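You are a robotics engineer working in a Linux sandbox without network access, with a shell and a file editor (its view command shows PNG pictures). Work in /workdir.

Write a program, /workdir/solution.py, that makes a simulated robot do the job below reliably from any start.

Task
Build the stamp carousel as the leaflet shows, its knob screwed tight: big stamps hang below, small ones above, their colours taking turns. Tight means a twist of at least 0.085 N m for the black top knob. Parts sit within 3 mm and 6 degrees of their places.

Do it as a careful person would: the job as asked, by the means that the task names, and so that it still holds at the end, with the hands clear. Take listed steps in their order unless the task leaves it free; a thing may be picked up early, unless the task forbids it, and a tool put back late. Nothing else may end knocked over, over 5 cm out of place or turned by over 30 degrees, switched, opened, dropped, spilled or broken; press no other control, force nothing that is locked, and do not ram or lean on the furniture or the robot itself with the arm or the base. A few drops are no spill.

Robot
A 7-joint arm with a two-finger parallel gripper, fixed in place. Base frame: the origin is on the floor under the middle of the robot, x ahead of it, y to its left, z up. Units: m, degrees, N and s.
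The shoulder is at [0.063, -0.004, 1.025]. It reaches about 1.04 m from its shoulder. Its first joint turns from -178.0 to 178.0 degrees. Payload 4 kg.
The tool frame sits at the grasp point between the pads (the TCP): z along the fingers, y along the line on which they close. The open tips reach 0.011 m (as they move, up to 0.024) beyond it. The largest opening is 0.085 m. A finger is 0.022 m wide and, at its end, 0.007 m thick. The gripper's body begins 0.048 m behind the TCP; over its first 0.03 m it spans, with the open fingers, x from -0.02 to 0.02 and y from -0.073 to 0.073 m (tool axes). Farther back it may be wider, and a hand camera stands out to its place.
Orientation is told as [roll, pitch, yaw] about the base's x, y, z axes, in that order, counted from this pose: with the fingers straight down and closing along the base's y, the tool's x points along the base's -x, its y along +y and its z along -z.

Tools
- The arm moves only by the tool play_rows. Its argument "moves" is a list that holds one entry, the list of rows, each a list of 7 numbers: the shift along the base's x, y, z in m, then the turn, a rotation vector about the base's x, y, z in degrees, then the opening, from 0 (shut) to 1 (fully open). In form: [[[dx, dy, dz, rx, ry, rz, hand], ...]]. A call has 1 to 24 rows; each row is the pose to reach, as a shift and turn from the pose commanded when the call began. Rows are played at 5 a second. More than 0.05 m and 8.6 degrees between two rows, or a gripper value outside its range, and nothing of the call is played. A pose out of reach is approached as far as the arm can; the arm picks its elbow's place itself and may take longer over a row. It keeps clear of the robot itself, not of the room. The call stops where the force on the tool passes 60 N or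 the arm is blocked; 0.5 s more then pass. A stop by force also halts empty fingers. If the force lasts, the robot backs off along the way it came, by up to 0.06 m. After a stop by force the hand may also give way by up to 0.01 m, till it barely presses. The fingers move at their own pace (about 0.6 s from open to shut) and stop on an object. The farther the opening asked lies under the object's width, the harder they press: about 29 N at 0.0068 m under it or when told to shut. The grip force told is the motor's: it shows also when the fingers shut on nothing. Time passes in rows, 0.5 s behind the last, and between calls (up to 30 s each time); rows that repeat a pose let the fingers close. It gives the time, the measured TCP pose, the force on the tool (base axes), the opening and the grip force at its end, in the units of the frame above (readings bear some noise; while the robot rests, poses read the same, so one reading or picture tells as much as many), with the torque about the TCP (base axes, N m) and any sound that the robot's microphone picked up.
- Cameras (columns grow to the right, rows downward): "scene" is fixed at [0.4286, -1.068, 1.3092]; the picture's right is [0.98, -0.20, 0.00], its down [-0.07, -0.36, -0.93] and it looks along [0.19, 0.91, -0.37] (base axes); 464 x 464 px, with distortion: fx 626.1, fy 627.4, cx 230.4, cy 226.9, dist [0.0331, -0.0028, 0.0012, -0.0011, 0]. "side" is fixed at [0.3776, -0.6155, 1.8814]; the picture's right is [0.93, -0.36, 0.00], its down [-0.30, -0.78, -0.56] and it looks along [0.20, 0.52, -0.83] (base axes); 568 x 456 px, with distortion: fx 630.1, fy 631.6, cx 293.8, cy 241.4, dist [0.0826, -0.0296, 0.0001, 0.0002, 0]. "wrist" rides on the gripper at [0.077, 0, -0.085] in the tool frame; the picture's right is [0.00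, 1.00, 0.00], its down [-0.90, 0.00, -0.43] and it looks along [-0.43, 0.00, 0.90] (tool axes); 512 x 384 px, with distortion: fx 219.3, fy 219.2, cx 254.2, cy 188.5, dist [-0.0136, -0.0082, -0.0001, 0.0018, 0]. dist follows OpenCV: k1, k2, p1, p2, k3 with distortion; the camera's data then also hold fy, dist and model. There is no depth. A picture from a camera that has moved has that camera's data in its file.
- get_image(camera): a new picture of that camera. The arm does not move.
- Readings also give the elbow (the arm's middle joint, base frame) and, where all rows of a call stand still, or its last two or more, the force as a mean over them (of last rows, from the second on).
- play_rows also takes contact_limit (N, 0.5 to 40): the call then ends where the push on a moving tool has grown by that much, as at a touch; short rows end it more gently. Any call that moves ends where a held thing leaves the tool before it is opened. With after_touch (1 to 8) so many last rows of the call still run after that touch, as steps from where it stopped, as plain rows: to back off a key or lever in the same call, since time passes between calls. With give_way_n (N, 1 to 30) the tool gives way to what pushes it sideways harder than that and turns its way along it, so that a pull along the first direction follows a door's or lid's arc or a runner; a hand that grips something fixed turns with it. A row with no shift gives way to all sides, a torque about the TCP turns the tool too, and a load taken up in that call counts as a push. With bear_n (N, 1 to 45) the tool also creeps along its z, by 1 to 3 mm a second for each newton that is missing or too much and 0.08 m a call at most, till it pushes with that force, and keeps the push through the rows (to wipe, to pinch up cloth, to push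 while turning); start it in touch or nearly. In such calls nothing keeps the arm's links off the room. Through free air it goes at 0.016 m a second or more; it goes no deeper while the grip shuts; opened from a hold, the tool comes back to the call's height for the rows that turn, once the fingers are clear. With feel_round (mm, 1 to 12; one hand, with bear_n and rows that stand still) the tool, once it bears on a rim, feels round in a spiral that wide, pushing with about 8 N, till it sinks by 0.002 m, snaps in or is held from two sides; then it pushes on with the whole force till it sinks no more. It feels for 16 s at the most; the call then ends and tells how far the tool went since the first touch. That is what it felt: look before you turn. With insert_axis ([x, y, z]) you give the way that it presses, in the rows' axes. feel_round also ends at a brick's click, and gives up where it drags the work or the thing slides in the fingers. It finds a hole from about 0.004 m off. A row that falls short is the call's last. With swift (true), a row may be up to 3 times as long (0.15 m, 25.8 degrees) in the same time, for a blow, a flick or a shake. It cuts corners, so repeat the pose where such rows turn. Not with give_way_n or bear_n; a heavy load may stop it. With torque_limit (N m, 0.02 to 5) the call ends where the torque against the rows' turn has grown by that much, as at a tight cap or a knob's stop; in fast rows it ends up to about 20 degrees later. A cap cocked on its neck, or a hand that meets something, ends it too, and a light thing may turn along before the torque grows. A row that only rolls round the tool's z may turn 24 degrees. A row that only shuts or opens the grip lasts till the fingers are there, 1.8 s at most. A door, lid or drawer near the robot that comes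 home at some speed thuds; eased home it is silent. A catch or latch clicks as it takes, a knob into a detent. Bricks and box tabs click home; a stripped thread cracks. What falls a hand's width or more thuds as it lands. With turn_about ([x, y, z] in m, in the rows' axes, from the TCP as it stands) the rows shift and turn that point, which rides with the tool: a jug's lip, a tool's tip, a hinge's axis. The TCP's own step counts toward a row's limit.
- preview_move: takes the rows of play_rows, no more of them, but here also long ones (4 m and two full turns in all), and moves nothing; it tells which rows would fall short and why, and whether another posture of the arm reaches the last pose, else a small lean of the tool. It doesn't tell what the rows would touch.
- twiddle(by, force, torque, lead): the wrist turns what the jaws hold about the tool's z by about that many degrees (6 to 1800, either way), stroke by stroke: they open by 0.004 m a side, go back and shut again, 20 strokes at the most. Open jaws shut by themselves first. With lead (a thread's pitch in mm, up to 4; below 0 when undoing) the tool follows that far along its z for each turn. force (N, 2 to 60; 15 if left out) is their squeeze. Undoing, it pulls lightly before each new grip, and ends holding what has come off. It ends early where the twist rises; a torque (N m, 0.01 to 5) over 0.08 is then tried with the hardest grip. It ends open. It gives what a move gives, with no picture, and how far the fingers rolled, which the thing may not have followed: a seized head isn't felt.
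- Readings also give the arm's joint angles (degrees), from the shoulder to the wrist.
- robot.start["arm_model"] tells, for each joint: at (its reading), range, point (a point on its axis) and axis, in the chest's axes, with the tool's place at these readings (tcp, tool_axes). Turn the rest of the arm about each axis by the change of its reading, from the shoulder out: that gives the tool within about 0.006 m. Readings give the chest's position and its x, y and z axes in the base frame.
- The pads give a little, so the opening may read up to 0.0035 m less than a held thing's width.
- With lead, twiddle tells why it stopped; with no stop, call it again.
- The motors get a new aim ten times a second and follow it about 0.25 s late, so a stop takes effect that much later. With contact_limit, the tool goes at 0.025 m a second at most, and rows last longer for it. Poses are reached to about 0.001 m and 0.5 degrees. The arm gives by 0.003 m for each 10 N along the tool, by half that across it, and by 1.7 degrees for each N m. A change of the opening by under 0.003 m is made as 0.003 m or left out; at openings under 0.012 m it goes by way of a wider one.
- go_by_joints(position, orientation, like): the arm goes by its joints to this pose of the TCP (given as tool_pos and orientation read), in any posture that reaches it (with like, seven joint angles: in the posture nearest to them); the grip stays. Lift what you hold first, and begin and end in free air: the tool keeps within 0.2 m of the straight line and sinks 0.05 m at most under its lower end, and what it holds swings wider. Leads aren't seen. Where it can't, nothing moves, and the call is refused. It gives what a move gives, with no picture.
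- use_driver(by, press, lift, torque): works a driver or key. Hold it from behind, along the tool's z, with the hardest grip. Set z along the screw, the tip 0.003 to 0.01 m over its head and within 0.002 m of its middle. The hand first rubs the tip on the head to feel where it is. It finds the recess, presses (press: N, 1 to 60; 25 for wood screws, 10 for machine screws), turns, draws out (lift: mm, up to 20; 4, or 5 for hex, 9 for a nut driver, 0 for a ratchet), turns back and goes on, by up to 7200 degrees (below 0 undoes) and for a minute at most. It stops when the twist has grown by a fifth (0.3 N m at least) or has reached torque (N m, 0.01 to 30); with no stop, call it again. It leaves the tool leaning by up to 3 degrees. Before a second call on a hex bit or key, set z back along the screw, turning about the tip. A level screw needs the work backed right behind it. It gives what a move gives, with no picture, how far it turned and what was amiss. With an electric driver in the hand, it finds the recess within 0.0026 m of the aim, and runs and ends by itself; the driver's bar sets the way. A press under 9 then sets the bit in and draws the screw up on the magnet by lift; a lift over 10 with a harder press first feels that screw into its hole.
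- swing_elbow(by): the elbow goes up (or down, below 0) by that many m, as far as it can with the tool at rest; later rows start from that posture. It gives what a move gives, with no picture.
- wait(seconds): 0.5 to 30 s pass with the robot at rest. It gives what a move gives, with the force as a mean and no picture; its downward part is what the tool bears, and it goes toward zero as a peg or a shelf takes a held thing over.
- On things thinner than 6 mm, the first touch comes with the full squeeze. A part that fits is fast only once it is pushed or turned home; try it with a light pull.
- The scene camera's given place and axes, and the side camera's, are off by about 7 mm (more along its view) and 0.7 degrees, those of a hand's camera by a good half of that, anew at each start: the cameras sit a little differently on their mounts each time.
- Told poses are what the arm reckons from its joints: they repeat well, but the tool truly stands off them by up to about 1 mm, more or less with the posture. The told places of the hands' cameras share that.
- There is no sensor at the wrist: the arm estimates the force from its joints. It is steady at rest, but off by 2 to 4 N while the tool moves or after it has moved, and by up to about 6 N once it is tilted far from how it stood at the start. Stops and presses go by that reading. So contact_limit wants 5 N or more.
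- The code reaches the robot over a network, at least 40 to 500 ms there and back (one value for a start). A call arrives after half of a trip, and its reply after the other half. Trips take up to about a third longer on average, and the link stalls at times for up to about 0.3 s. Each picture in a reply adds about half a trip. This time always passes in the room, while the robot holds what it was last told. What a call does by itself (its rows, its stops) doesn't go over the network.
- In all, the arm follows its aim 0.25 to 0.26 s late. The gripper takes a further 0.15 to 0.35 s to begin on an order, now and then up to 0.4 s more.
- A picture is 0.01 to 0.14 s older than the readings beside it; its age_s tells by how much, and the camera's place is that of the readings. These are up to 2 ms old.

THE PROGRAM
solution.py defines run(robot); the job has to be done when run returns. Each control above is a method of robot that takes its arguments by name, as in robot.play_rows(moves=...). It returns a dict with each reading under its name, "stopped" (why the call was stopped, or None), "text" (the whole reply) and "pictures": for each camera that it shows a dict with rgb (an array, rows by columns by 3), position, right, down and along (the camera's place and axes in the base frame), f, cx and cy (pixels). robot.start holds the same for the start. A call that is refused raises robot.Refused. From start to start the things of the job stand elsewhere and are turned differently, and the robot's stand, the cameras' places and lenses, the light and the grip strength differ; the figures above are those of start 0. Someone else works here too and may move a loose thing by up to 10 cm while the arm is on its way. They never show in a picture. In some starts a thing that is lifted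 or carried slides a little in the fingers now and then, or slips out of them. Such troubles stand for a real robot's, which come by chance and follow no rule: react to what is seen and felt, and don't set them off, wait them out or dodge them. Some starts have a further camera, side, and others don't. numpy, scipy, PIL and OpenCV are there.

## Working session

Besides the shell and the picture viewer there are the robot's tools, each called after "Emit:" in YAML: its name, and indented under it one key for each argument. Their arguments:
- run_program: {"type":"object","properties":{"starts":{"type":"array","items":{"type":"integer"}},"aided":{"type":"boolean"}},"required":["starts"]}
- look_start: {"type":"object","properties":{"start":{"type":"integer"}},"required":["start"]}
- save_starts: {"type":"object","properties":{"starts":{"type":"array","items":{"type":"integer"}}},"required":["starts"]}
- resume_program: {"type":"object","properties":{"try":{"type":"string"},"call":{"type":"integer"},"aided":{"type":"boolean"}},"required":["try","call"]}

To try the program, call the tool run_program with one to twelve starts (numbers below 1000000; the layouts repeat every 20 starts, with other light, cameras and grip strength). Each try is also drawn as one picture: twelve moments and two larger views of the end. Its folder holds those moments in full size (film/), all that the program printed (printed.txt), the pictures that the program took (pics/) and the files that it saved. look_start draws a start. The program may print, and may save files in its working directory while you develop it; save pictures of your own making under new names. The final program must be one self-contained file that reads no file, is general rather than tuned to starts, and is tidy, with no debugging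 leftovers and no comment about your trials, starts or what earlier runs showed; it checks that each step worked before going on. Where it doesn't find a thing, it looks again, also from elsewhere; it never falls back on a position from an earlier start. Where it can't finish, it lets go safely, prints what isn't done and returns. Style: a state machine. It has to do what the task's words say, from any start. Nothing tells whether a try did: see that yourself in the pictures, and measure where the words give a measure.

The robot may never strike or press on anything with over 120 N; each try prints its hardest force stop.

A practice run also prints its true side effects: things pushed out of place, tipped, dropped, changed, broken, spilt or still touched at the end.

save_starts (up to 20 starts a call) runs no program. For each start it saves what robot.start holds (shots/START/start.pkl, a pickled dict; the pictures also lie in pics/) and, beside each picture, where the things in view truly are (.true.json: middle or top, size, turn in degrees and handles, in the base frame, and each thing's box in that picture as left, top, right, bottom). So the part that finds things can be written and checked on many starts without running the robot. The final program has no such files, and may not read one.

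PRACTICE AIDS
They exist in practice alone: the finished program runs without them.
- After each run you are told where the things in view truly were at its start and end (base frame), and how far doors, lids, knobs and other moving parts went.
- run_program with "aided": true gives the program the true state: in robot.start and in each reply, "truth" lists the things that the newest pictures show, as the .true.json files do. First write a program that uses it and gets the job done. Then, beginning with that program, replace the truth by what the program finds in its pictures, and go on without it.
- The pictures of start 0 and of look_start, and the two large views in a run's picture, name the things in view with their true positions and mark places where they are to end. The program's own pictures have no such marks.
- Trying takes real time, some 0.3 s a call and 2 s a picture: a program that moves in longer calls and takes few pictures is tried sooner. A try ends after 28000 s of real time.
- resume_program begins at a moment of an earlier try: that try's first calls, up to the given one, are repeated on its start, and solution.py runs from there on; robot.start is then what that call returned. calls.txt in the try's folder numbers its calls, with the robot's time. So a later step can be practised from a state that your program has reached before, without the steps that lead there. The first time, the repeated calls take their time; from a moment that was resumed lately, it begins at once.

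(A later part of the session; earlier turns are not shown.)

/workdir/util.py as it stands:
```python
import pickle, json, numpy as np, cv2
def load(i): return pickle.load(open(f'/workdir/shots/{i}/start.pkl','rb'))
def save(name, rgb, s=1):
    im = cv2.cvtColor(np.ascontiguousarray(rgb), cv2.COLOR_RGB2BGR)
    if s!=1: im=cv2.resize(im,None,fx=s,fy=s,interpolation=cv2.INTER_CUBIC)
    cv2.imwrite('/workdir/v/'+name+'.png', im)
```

View /workdir/v/allside.png

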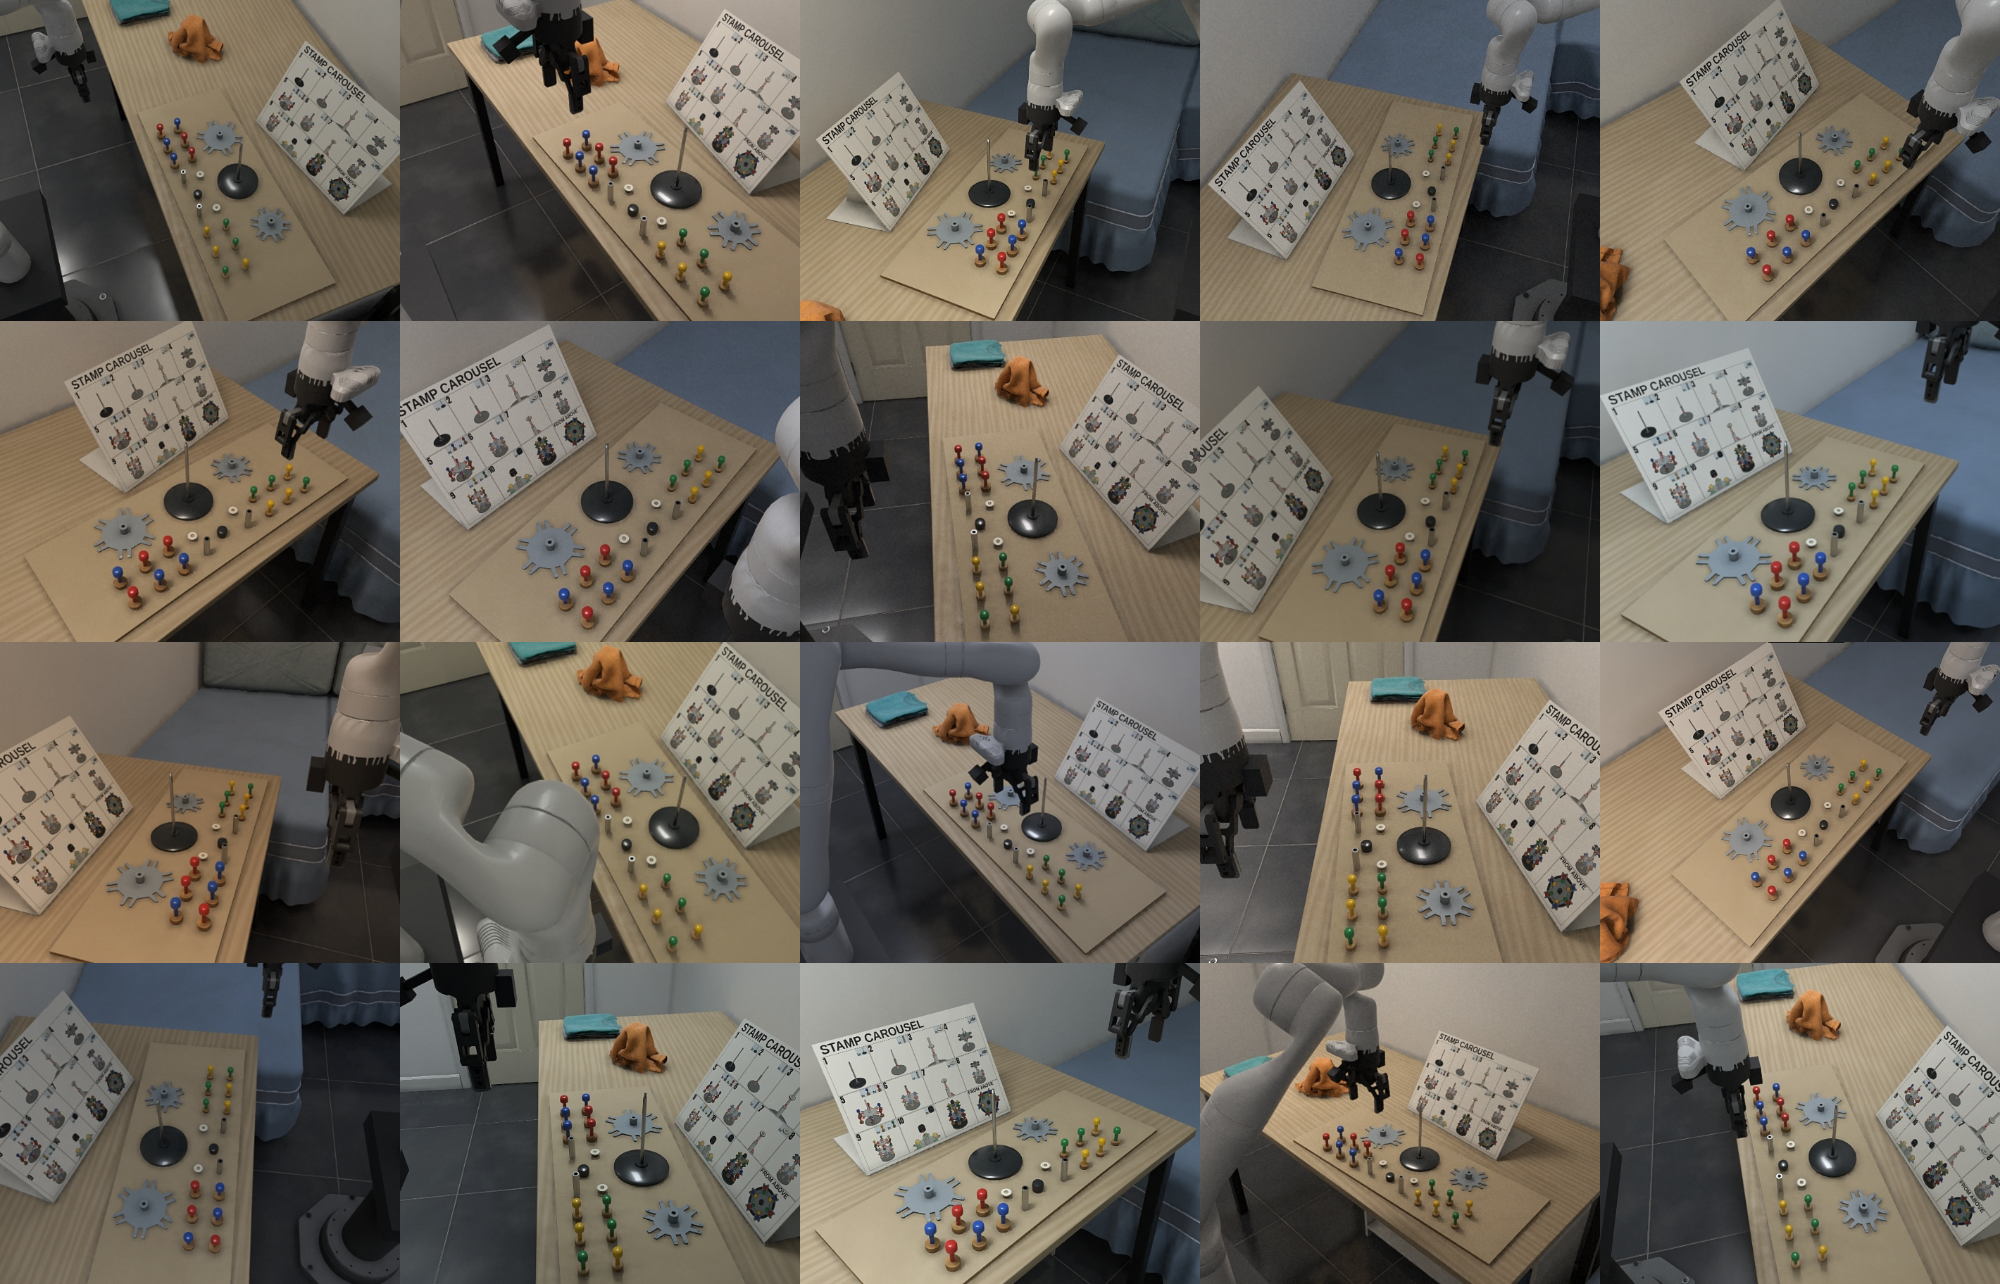

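View /workdir/v/allwrist.png

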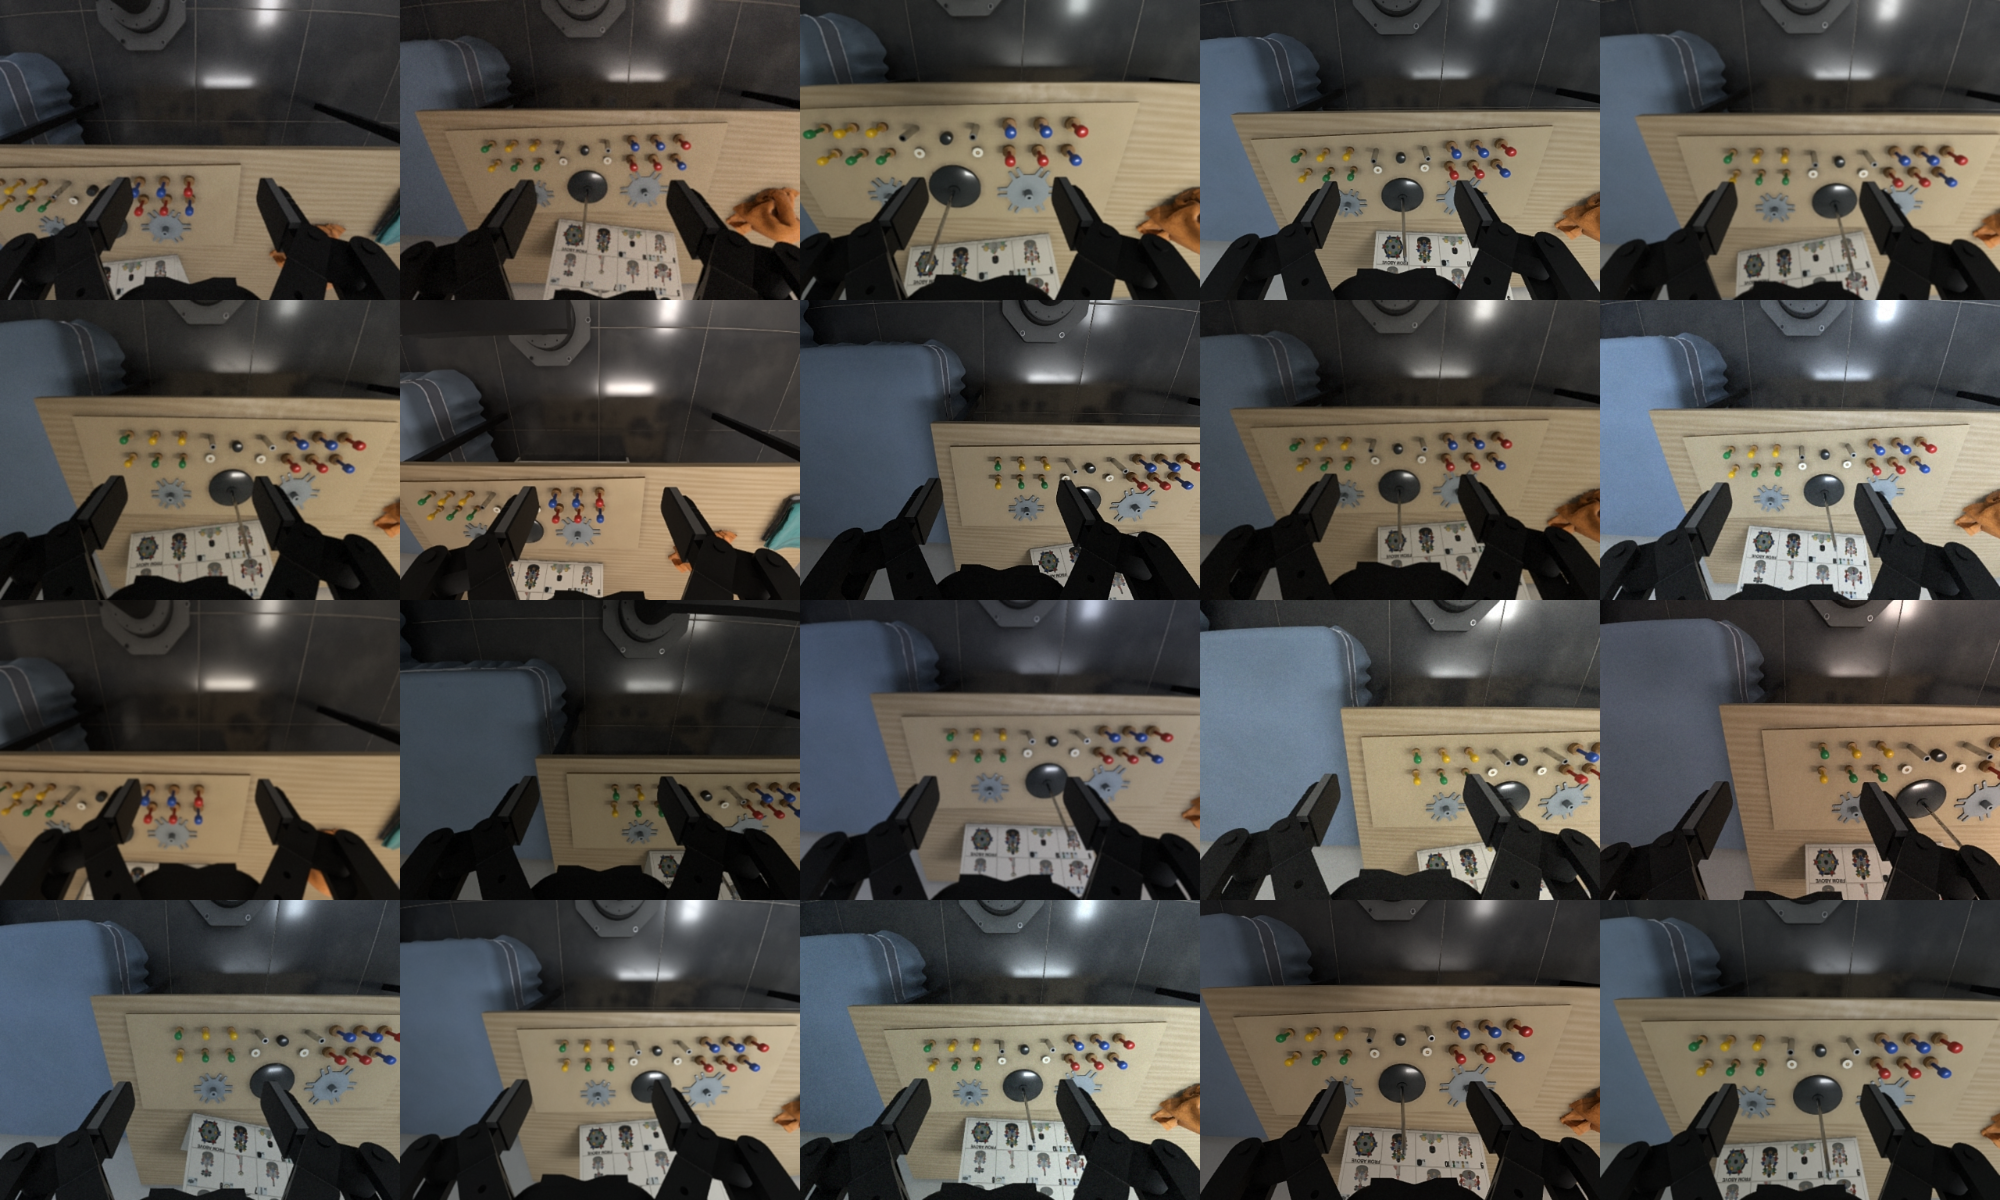

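```bash
cd /workdir; cat > lib0.py <<'EOF'
import numpy as np, pickle, cv2
from scipy.spatial.transform import Rotation as Rot
R0 = np.diag([-1.0, 1.0, -1.0])
def rot_of(o): return Rot.from_euler('xyz', o, degrees=True).as_matrix() @ R0
def ori_of(R): return Rot.from_matrix(R @ R0).as_euler('xyz', degrees=True).tolist()
def Rz(a): return Rot.from_euler('z', a, degrees=True).as_matrix()
def Ry(a): return Rot.from_euler('y', a, degrees=True).as_matrix()
def hand(heading, tilt):
    """fingers lean by tilt toward heading; camera on the upper/far side"""
    return Rz(heading) @ Ry(-tilt) @ Rz(180) @ R0
class Arm:
    def __init__(s, robot):
        s.r = robot; s.last = robot.start; s.grip = 1.0; s.log=[]
    @property
    def p(s): return np.array(s.last['tool_pos'])
    @property
    def R(s): return rot_of(s.last['orientation'])
    def move(s, p, R=None, grip=None, step=0.04, hold=0, **kw):
        if grip is not None: s.grip = grip
        R = s.R if R is None else R
        for _ in range(4):
            d = np.asarray(p) - s.p; w = Rot.from_matrix(R @ s.R.T).as_rotvec(degrees=True)
            n = int(max(1, np.ceil(np.linalg.norm(d)/step), np.ceil(np.linalg.norm(w)/8)))
            m = min(n, 24-hold)
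            rows = [[*(d*k/n), *(w*k/n), s.grip] for k in range(1, m+1)]
            rows += [rows[-1]]*hold
            s.last = s.r.play_rows(moves=[[[float(x) for x in r] for r in rows]], **kw)
            if m == n or s.last['stopped']: break
        if s.last['stopped']: print('STOP', s.last['stopped'])
        return s.last
    def joints(s, p, R, like):
        s.last = s.r.go_by_joints(position=[float(x) for x in p], orientation=ori_of(R), like=like)
        return s.last
    def look(s, cam='wrist', tag=''):
        r = s.r.get_image(camera=cam)
        s.log.append((tag, cam, r))
        return r
    def dump(s): pickle.dump(s.log, open('log.pkl','wb'))
EOF
cat > exp1.py <<'EOF'
def run(robot):
    a = Arm(robot)
    print(robot.start.get('truth'))
    r=a.move([a.p[0], a.p[1], 1.08]); print(r.keys(), r['text'])
    r=a.joints([0.55,0.02,1.05], hand(0,25), [0,10,0,100,0,50,0]); print(r['text'])
    r=a.look(tag='home'); print(r.keys(), r['text'])
    a.look('scene'); a.look('side')
    def at(p,R,tag,cams=('wrist',)):
        r=a.move(p,R,hold=2)
        print(tag, np.round(a.p-p,4), np.round(Rot.from_matrix(R@a.R.T).as_rotvec(degrees=True),2), r['joint angles'], r['force'], r['time_s'])
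        for c in cams: a.look(c,tag)
    at([0.62,0.02,1.0],hand(0,25),'top')
    at([0.70,0.0,1.02],hand(0,70),'leaf0',('wrist','scene','side'))
    at([0.82,-0.1,0.97],hand(0,70),'leaf1')
    at([0.84,-0.10,0.89],hand(0,70),'leaf2')
    at([0.82,-0.1,1.0],hand(0,70),'x',())
    at([0.82,0.1,1.0],hand(0,70),'leaf3')
    at([0.84,0.10,0.89],hand(0,70),'leaf4')
    at([0.75,0.15,1.0],hand(0,45),'x',())
    at([0.72,0.198,0.82],hand(0,30),'bigwheel')
    at([0.72,0.198,0.86],hand(0,60),'bigwheel2')
    at([0.62,0.1,0.87],hand(0,45),'stamps')
    at([0.58,0.02,0.83],hand(0,45),'parts')
    at([0.52,0.02,0.83],hand(0,70),'parts2',('wrist','scene','side'))
    at([0.68,0.02,0.92],hand(0,70),'rod')
    at([0.68,0.02,0.97],hand(0,70),'x',())
    at([0.72,0.023,0.97],hand(0,60),'rod2',('wrist','scene','side'))
    at([0.72,-0.141,0.97],hand(0,40),'x',())
    at([0.74,-0.141,0.81],hand(0,30),'smallwheel')
    at([0.70,-0.141,0.84],hand(0,60),'smallwheel2')
    at([0.60,-0.17,0.84],hand(0,45),'smallstamps')
    at([0.52,-0.17,0.82],hand(0,70),'smallstamps2')
    at([0.52,-0.17,0.9],hand(0,70),'x',())
    at([0.52,0.21,0.9],hand(0,70),'x',())
    at([0.51,0.21,0.82],hand(0,70),'bigstamps2')
    at([0.5,0.0,1.0],hand(0,45),'x',())
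    a.dump()
EOF
cat lib0.py exp1.py > solution.py; python3 -c "
from lib0 import *
print(hand(0,45).round(2), ori_of(hand(0,45)))"
```

```text
[[ 0.71 -0.    0.71]
 [-0.   -1.    0.  ]
 [ 0.71 -0.   -0.71]] [0.0, 45.00000000000003, 180.0]
```

Emit:
run_program:
  starts: [0]
  aided: true

```text
start 0: the program ran to its end; ended at 63 s after 54 calls; force stops 0; side effects: none; picture: runs/003_start0/film.png
truly, at the start (base frame, m): carousel foot middle [0.722, 0.023, 0.841], turned -89.0 degrees; steel sleeve middle [0.57, 0.081, 0.772], turned -89.0 degrees; white washer middle [0.623, 0.082, 0.754], turned -89.0 degrees; big stamp wheel middle [0.734, 0.198, 0.756], turned -89.0 degrees; big red stamp middle [0.622, 0.148, 0.773], turned -89.0 degrees; big blue stamp middle [0.564, 0.147, 0.773], turned -89.0 degrees; big red stamp middle [0.62, 0.21, 0.773], turned -89.0 degrees; big blue stamp middle [0.562, 0.209, 0.773], turned -89.0 degrees; big red stamp middle [0.56, 0.271, 0.773], turned -89.0 degrees; big blue stamp middle [0.618, 0.272, 0.773], turned -89.0 degrees; steel sleeve middle [0.573, -0.043, 0.772], turned -89.0 degrees; white washer middle [0.626, -0.041, 0.754], turned -89.0 degrees; small stamp wheel middle [0.751, -0.141, 0.756], turned -89.0 degrees; small green stamp middle [0.628, -0.107, 0.768], turned -89.0 degrees; small yellow stamp middle [0.57, -0.109, 0.768], turned -89.0 degrees; small green stamp middle [0.63, -0.169, 0.768], turned -89.0 degrees
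truly, at the end (base frame, m): carousel foot middle [0.722, 0.023, 0.841], turned -89.0 degrees; steel sleeve middle [0.57, 0.081, 0.772], turned -89.0 degrees; white washer middle [0.623, 0.082, 0.754], turned -89.0 degrees; big stamp wheel middle [0.734, 0.198, 0.756], turned -89.0 degrees; big red stamp middle [0.622, 0.148, 0.773], turned -89.0 degrees; big blue stamp middle [0.564, 0.147, 0.773], turned -89.0 degrees; big red stamp middle [0.62, 0.21, 0.773], turned -89.0 degrees; big blue stamp middle [0.562, 0.209, 0.773], turned -89.0 degrees; big red stamp middle [0.56, 0.271, 0.773], turned -89.0 degrees; big blue stamp middle [0.618, 0.272, 0.773], turned -89.0 degrees; steel sleeve middle [0.573, -0.043, 0.772], turned -89.0 degrees; white washer middle [0.626, -0.041, 0.754], turned -89.0 degrees; small stamp wheel middle [0.737, -0.231, 0.756], turned -83.0 degrees; small green stamp middle [0.628, -0.107, 0.768], turned -89.0 degrees; small yellow stamp middle [0.57, -0.109, 0.768], turned -89.0 degrees; small green stamp middle [0.63, -0.169, 0.768], turned -89.0 degrees
0.0002  0.0002] [ 0.07 -0.1  -0.11] [-9.7, 40.6, 4.0, 98.5, 25.4, -31.5, -20.0] [1.4, 0.6, -1.1] 21.2
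leaf3 [0.0004 0.0006 0.0001] [-0.  -0.1  0.2] [24.0, 41.4, 18.6, 98.8, -11.0, -27.4, -5.2] [0.2, -1.1, 2.1] 23.5
leaf4 [-0.0005 -0.0001 -0.0003] [-0.  -0.1  0.2] [22.1, 55.4, 17.0, 96.1, -10.6, -38.1, -9.1] [1.5, -1.2, 1.4] 25.5
x [ 0.0002 -0.0003  0.0008] [ 0.14  0.4  -0.26] [36.3, 34.1, 30.1, 89.8, -15.6, 15.8, -3.7] [-1.2, 0.5, -0.4] 27.9
bigwheel [ 0.0002  0.     -0.0009] [-0.35 -0.1   0.2 ] [34.4, 49.8, 23.2, 85.7, -19.0, 19.5, -7.2] [0.4, 1.3, 0.1] 30.0
bigwheel2 [0.0002 0.0004 0.001 ] [ 0.4  -0.3  -0.01] [47.7, 51.9, 31.5, 108.9, -18.7, -28.5, -17.9] [1.0, -1.3, -1.0] 32.2
stamps [-0.0004 -0.0003  0.0002] [-0.14  0.2   0.06] [32.6, 34.3, 22.6, 124.2, -1.3, -20.1, -17.3] [0.0, -1.9, 1.7] 34.4
parts [-0.0001  0.0003 -0.0003] [-0.14  0.2   0.06] [16.9, 38.2, 18.0, 134.8, 10.0, -37.5, -17.7] [0.0, -0.6, -0.9] 36.4
parts2 [ 0.0356  0.     -0.0006] [  0.15 -15.1    0.17] [6.1, 46.2, 1.9, 145.0, -3.6, -66.0, -2.3] [1.7, 0.4, -0.2] 38.1
rod [ 0.0008 -0.0003  0.0012] [ 0.07  0.1  -0.01] [5.4, 42.0, 3.0, 129.1, -2.6, -61.1, -1.6] [-2.8, -1.8, -0.5] 40.9
x [-0.0005  0.0003 -0.0006] [ 0.07  0.   -0.01] [5.5, 33.7, 3.1, 128.7, -2.8, -52.3, -0.9] [2.1, -2.0, 0.2] 42.6
rod2 [0.     0.0002 0.0002] [-0.35  0.4   0.09] [5.5, 31.1, 3.3, 115.4, -3.1, -26.9, -0.4] [2.1, 0.2, 0.0] 44.2
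x [ 0.0001 -0.0004  0.0003] [-0.08 -0.3  -0.26] [-35.4, 35.3, -29.0, 90.9, 16.8, 19.1, 3.0] [-0.5, 0.7, 0.9] 47.1
smallwheel [-0.0001  0.0002 -0.0005] [ 0.17  0.1  -0.2 ] [-25.5, 51.3, -18.3, 84.8, 19.5, 16.9, 0.5] [-1.2, -1.2, -0.2] 49.2
smallwheel2 [ 0.     -0.0005 -0.0001] [-0.2   0.    0.05] [-33.3, 51.3, -17.5, 115.6, 17.6, -41.8, 9.7] [1.1, 0.5, 1.4] 51.7
smallstamps [-0.0004  0.      0.0003] [-0.07 -0.2   0.23] [-42.3, 40.2, -19.8, 122.1, 24.5, -21.9, 5.1] [0.9, -0.9, 0.0] 53.6
smallstamps2 [ 0.0006  0.0005 -0.0002] [ 0.24  0.   -0.04] [-65.0, 69.2, -24.9, 141.3, 37.2, -73.1, 38.4] [1.2, -2.3, 2.6] 56.0
x [ 0.0001 -0.0004  0.    ] [ 0.24  0.   -0.04] [-67.6, 52.5, -30.5, 144.6, 33.8, -64.0, 28.7] [1.9, -1.5, -0.1] 58.0
x [ 3.000e-04 -3.745e-01  0.000e+00] [-0.17  0.    0.03] [-77.2, 60.6, -47.0, 145.0, 23.1, -58.0, 45.0] [-1.4, -2.5, 0.9] 59.8
bigstamps2 [ 0.0105 -0.3736  0.0801] [-0.14  0.    0.12] [-79.5, 63.5, -51.4, 145.0, 19.4, -56.6, 50.6] [0.6, -3.2, 1.2] 60.9
x [ 0.0208 -0.1616 -0.0986] [-0.18 24.8  -0.03] [-84.1, 70.7, -61.4, 145.0, 9.5, -54.1, 64.3] [1.8, -1.8, -0.1] 63.0
```

```bash
cd /workdir; ls runs/003_start0 runs/003_start0/pics | head -80 | tr '\n' ' '; cut -c1-400 runs/003_start0/printed.txt | sed -n 2,50p; head -5 runs/003_start0/calls.txt | cut -c1-300
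```

```text
runs/003_start0: calls.txt film film.png log.pkl pics printed.txt solution.py  runs/003_start0/pics: 000_scene.json 000_scene.png 000_side.json 000_side.png 000_wrist.json 000_wrist.png 004_wrist.json 004_wrist.png 005_scene.json 005_scene.png 006_side.json 006_side.png 008_wrist.json 008_wrist.png 010_wrist.json 010_wrist.png 012_scene.json 012_scene.png 013_side.json 013_side.png 015_wrist.json 015_wrist.png 017_wrist.json 017_wrist.png 021_wrist.json 021_wrist.png 023_wrist.json 023_wrist.png 027_wrist.json 027_wrist.png 029_wrist.json 029_wrist.png 032_wrist.json 032_wrist.png 034_wrist.json 034_wrist.png 036_wrist.json 036_wrist.png 037_scene.json 037_scene.png 038_side.json 038_side.png 040_wrist.json 040_wrist.png 044_wrist.json 044_wrist.png 045_scene.json 045_scene.png 046_side.json 046_side.png 049_wrist.json 049_wrist.png 052_wrist.json 052_wrist.png 054_wrist.json 054_wrist.png 056_wrist.json 056_wrist.png 061_wrist.json 061_wrist.png dict_keys(['stopped', 'text', 'time_s', 'tool_pos', 'orientation', 'force', 'torque', 'grip_width', 'finger_force', 'joint angles', 'elbow', "joints allow a turn about the tool's z of", 'chest position', 'chest axes', 'truth', 'pictures']) time_s: 1.0
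tool_pos: [0.3732, 0.2923, 1.0805]
orientation: [0.1, -0.1, 0.1]
force: [-0.9, -0.1, -2.9]
torque: [0.09, -0.06, 0.01]
grip_width: 0.0853
finger_force: 0.0
joint angles: [36.4, 16.4, -8.8, 80.9, 2.5, 82.8, 134.8]
elbow: [0.158, 0.0659, 1.429]
joints allow a turn about the tool's z of: [360.0, -40.0]
chest position: [0.0, -0.0001, 1.0249]
chest axes: [[1.0, 0.0, 0.0], [0.0, 1.0, 0.0], [0.0, 0.0, 1.0]]
time_s: 8.9
tool_pos: [0.5502, 0.02, 1.0496]
orientation: [0.1, 25.1, -179.9]
force: [-0.6, 0.4, -0.5]
torque: [0.02, 0.04, -0.08]
grip_width: 0.0853
finger_force: 0.1
joint angles: [0.6, 9.0, -2.8, 101.6, 2.7, 44.4, -4.7]
elbow: [0.126, -0.005, 1.44]
chest position: [0.0, -0.0001, 1.0249]
chest axes: [[1.0, 0.0, 0.0], [0.0, 1.0, 0.0], [0.0, 0.0, 1.0]]
dict_keys(['stopped', 'text', 'taken', 'truth', 'pictures']) taken
top [-0.0002  0.0001 -0.0002] [ 0.09  0.1  -0.06] [0.9, 20.5, -2.2, 95.7, 3.3, 38.8, -4.8] [-1.1, -1.0, 0.1] 11.5
leaf0 [-0.0002 -0.0003  0.0009] [-0.03 -0.3  -0.29] [7.1, 27.0, 10.0, 123.0, 5.4, -39.6, -7.7] [-1.0, 1.2, 1.3] 14.3
leaf1 [ 0.0003  0.     -0.0007] [0.07 0.1  0.29] [-8.5, 44.0, 5.4, 99.6, 21.7, -35.9, -17.2] [0.4, -1.4, 0.1] 17.2
leaf2 [-0.0002  0.0002 -0.0001] [-0.41  0.1  -0.13] [-8.3, 54.6, 5.7, 95.7, 19.1, -42.4, -15.1] [-0.7, -0.4, 2.2] 19.2
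x [-0.0002 -0.0002  0.0002] [ 0.07 -0.1  -0.11] [-9.7, 40.6, 4.0, 98.5, 25.4, -31.5, -20.0] [1.4, 0.6, -1.1] 21.2
leaf3 [0.0004 0.0006 0.0001] [-0.  -0.1  0.2] [24.0, 41.4, 18.6, 98.8, -11.0, -27.4, -5.2] [0.2, -1.1, 2.1] 23.5
leaf4 [-0.0005 -0.0001 -0.0003] [-0.  -0.1  0.2] [22.1, 55.4, 17.0, 96.1, -10.6, -38.1, -9.1] [1.5, -1.2, 1.4] 25.5
x [ 0.0002 -0.0003  0.0008] [ 0.14  0.4  -0.26] [36.3, 34.1, 30.1, 89.8, -15.6, 15.8, -3.7] [-1.2, 0.5, -0.4] 27.9
bigwheel [ 0.0002  0.     -0.0009] [-0.35 -0.1   0.2 ] [34.4, 49.8, 23.2, 85.7, -19.0, 19.5, -7.2] [0.4, 1.3, 0.1] 30.0
bigwheel2 [0.0002 0.0004 0.001 ] [ 0.4  -0.3  -0.01] [47.7, 51.9, 31.5, 108.9, -18.7, -28.5, -17.9] [1.0, -1.3, -1.0] 32.2
stamps [-0.0004 -0.0003  0.0002] [-0.14  0.2   0.06] [32.6, 34.3, 22.6, 124.2, -1.3, -20.1, -17.3] [0.0, -1.9, 1.7] 34.4
parts [-0.0001  0.0003 -0.0003] [-0.14  0.2   0.06] [16.9, 38.2, 18.0, 134.8, 10.0, -37.5, -17.7] [0.0, -0.6, -0.9] 36.4
parts2 [ 0.0356  0.     -0.0006] [  0.15 -15.1    0.17] [6.1, 46.2, 1.9, 145.0, -3.6, -66.0, -2.3] [1.7, 0.4, -0.2] 38.1
rod [ 0.0008 -0.0003  0.0012] [ 0.07  0.1  -0.01] [5.4, 42.0, 3.0, 129.1, -2.6, -61.1, -1.6] [-2.8, -1.8, -0.5] 40.9
x [-0.0005  0.0003 -0.0006] [ 0.07  0.   -0.01] [5.5, 33.7, 3.1, 128.7, -2.8, -52.3, -0.9] [2.1, -2.0, 0.2] 42.6
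rod2 [0.     0.0002 0.0002] [-0.35  0.4   0.09] [5.5, 31.1, 3.3, 115.4, -3.1, -26.9, -0.4] [2.1, 0.2, 0.0] 44.2
x [ 0.0001 -0.0004  0.0003] [-0.08 -0.3  -0.26] [-35.4, 35.3, -29.0, 90.9, 16.8, 19.1, 3.0] [-0.5, 0.7, 0.9] 47.1
smallwheel [-0.0001  0.0002 -0.0005] [ 0.17  0.1  -0.2 ] [-25.5, 51.3, -18.3, 84.8, 19.5, 16.9, 0.5] [-1.2, -1.2, -0.2] 49.2
smallwheel2 [ 0.     -0.0005 -0.0001] [-0.2   0.    0.05] [-33.3, 51.3, -17.5, 115.6, 17.6, -41.8, 9.7] [1.1, 0.5, 1.4] 51.7
smallstamps [-0.0004  0.      0.0003] [-0.07 -0.2   0.23] [-42.3, 40.2, -19.8, 122.1, 24.5, -21.9, 5.1] [0.9, -0.9, 0.0] 53.6
smallstamps2 [ 0.0006  0.0005 -0.0002] [ 0.24  0.   -0.04] [-65.0, 69.2, -24.9, 141.3, 37.2, -73.1, 38.4] [1.2, -2.3, 2.6] 56.0
x [ 0.0001 -0.0004  0.    ] [ 0.24  0.   -0.04] [-67.6, 52.5, -30.5, 144.6, 33.8, -64.0, 28.7] [1.9, -1.5, -0.1] 58.0
x [ 3.000e-04 -3.745e-01  0.000e+00] [-0.17  0.    0.03] [-77.2, 60.6, -47.0, 145.0, 23.1, -58.0, 45.0] [-1.4, -2.5, 0.9] 59.8
bigstamps2 [ 0.0105 -0.3736  0.0801] [-0.14  0.    0.12] [-79.5, 63.5, -51.4, 145.0, 19.4, -56.6, 50.6] [0.6, -3.2, 1.2] 60.9
x [ 0.0208 -0.1616 -0.0986] [-0.18 24.8  -0.03] [-84.1, 70.7, -61.4, 145.0, 9.5, -54.1, 64.3] [1.8, -1.8, -0.1] 63.0
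1 1.0 s play_rows
2 8.9 s go_by_joints
3 9.1 s get_image
4 9.4 s get_image
5 9.7 s get_image
```

View /workdir/runs/003_start0/film.png

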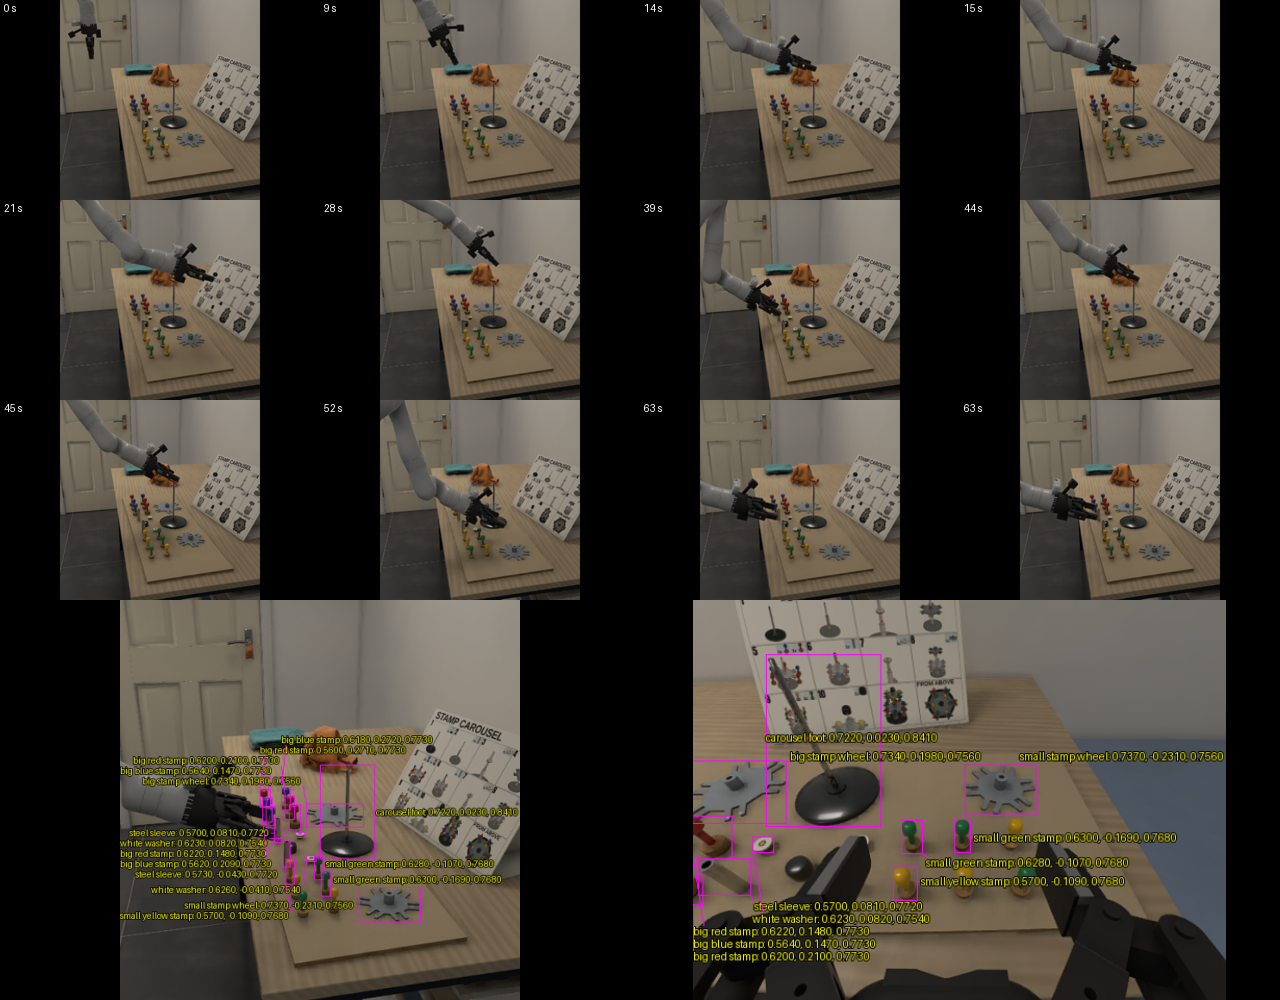

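```bash
cd /workdir; python3 -c "
from util import *
L=pickle.load(open('runs/003_start0/log.pkl','rb'))
D={(t,c):r['pictures'][c] for t,c,r in L}
g=lambda t,c='wrist':D[t,c]['rgb']
save('leaf',np.vstack([np.hstack([g('leaf3'),g('leaf1')]),np.hstack([g('leaf4'),g('leaf2')])]),2)
save('p1',np.vstack([np.hstack([g('bigwheel'),g('bigwheel2')]),np.hstack([g('parts'),g('parts2')])]),2)
save('p2',np.vstack([np.hstack([g('rod'),g('rod2')]),np.hstack([g('smallwheel'),g('smallstamps2')])]),2)
"
```

```text
(no output)
```

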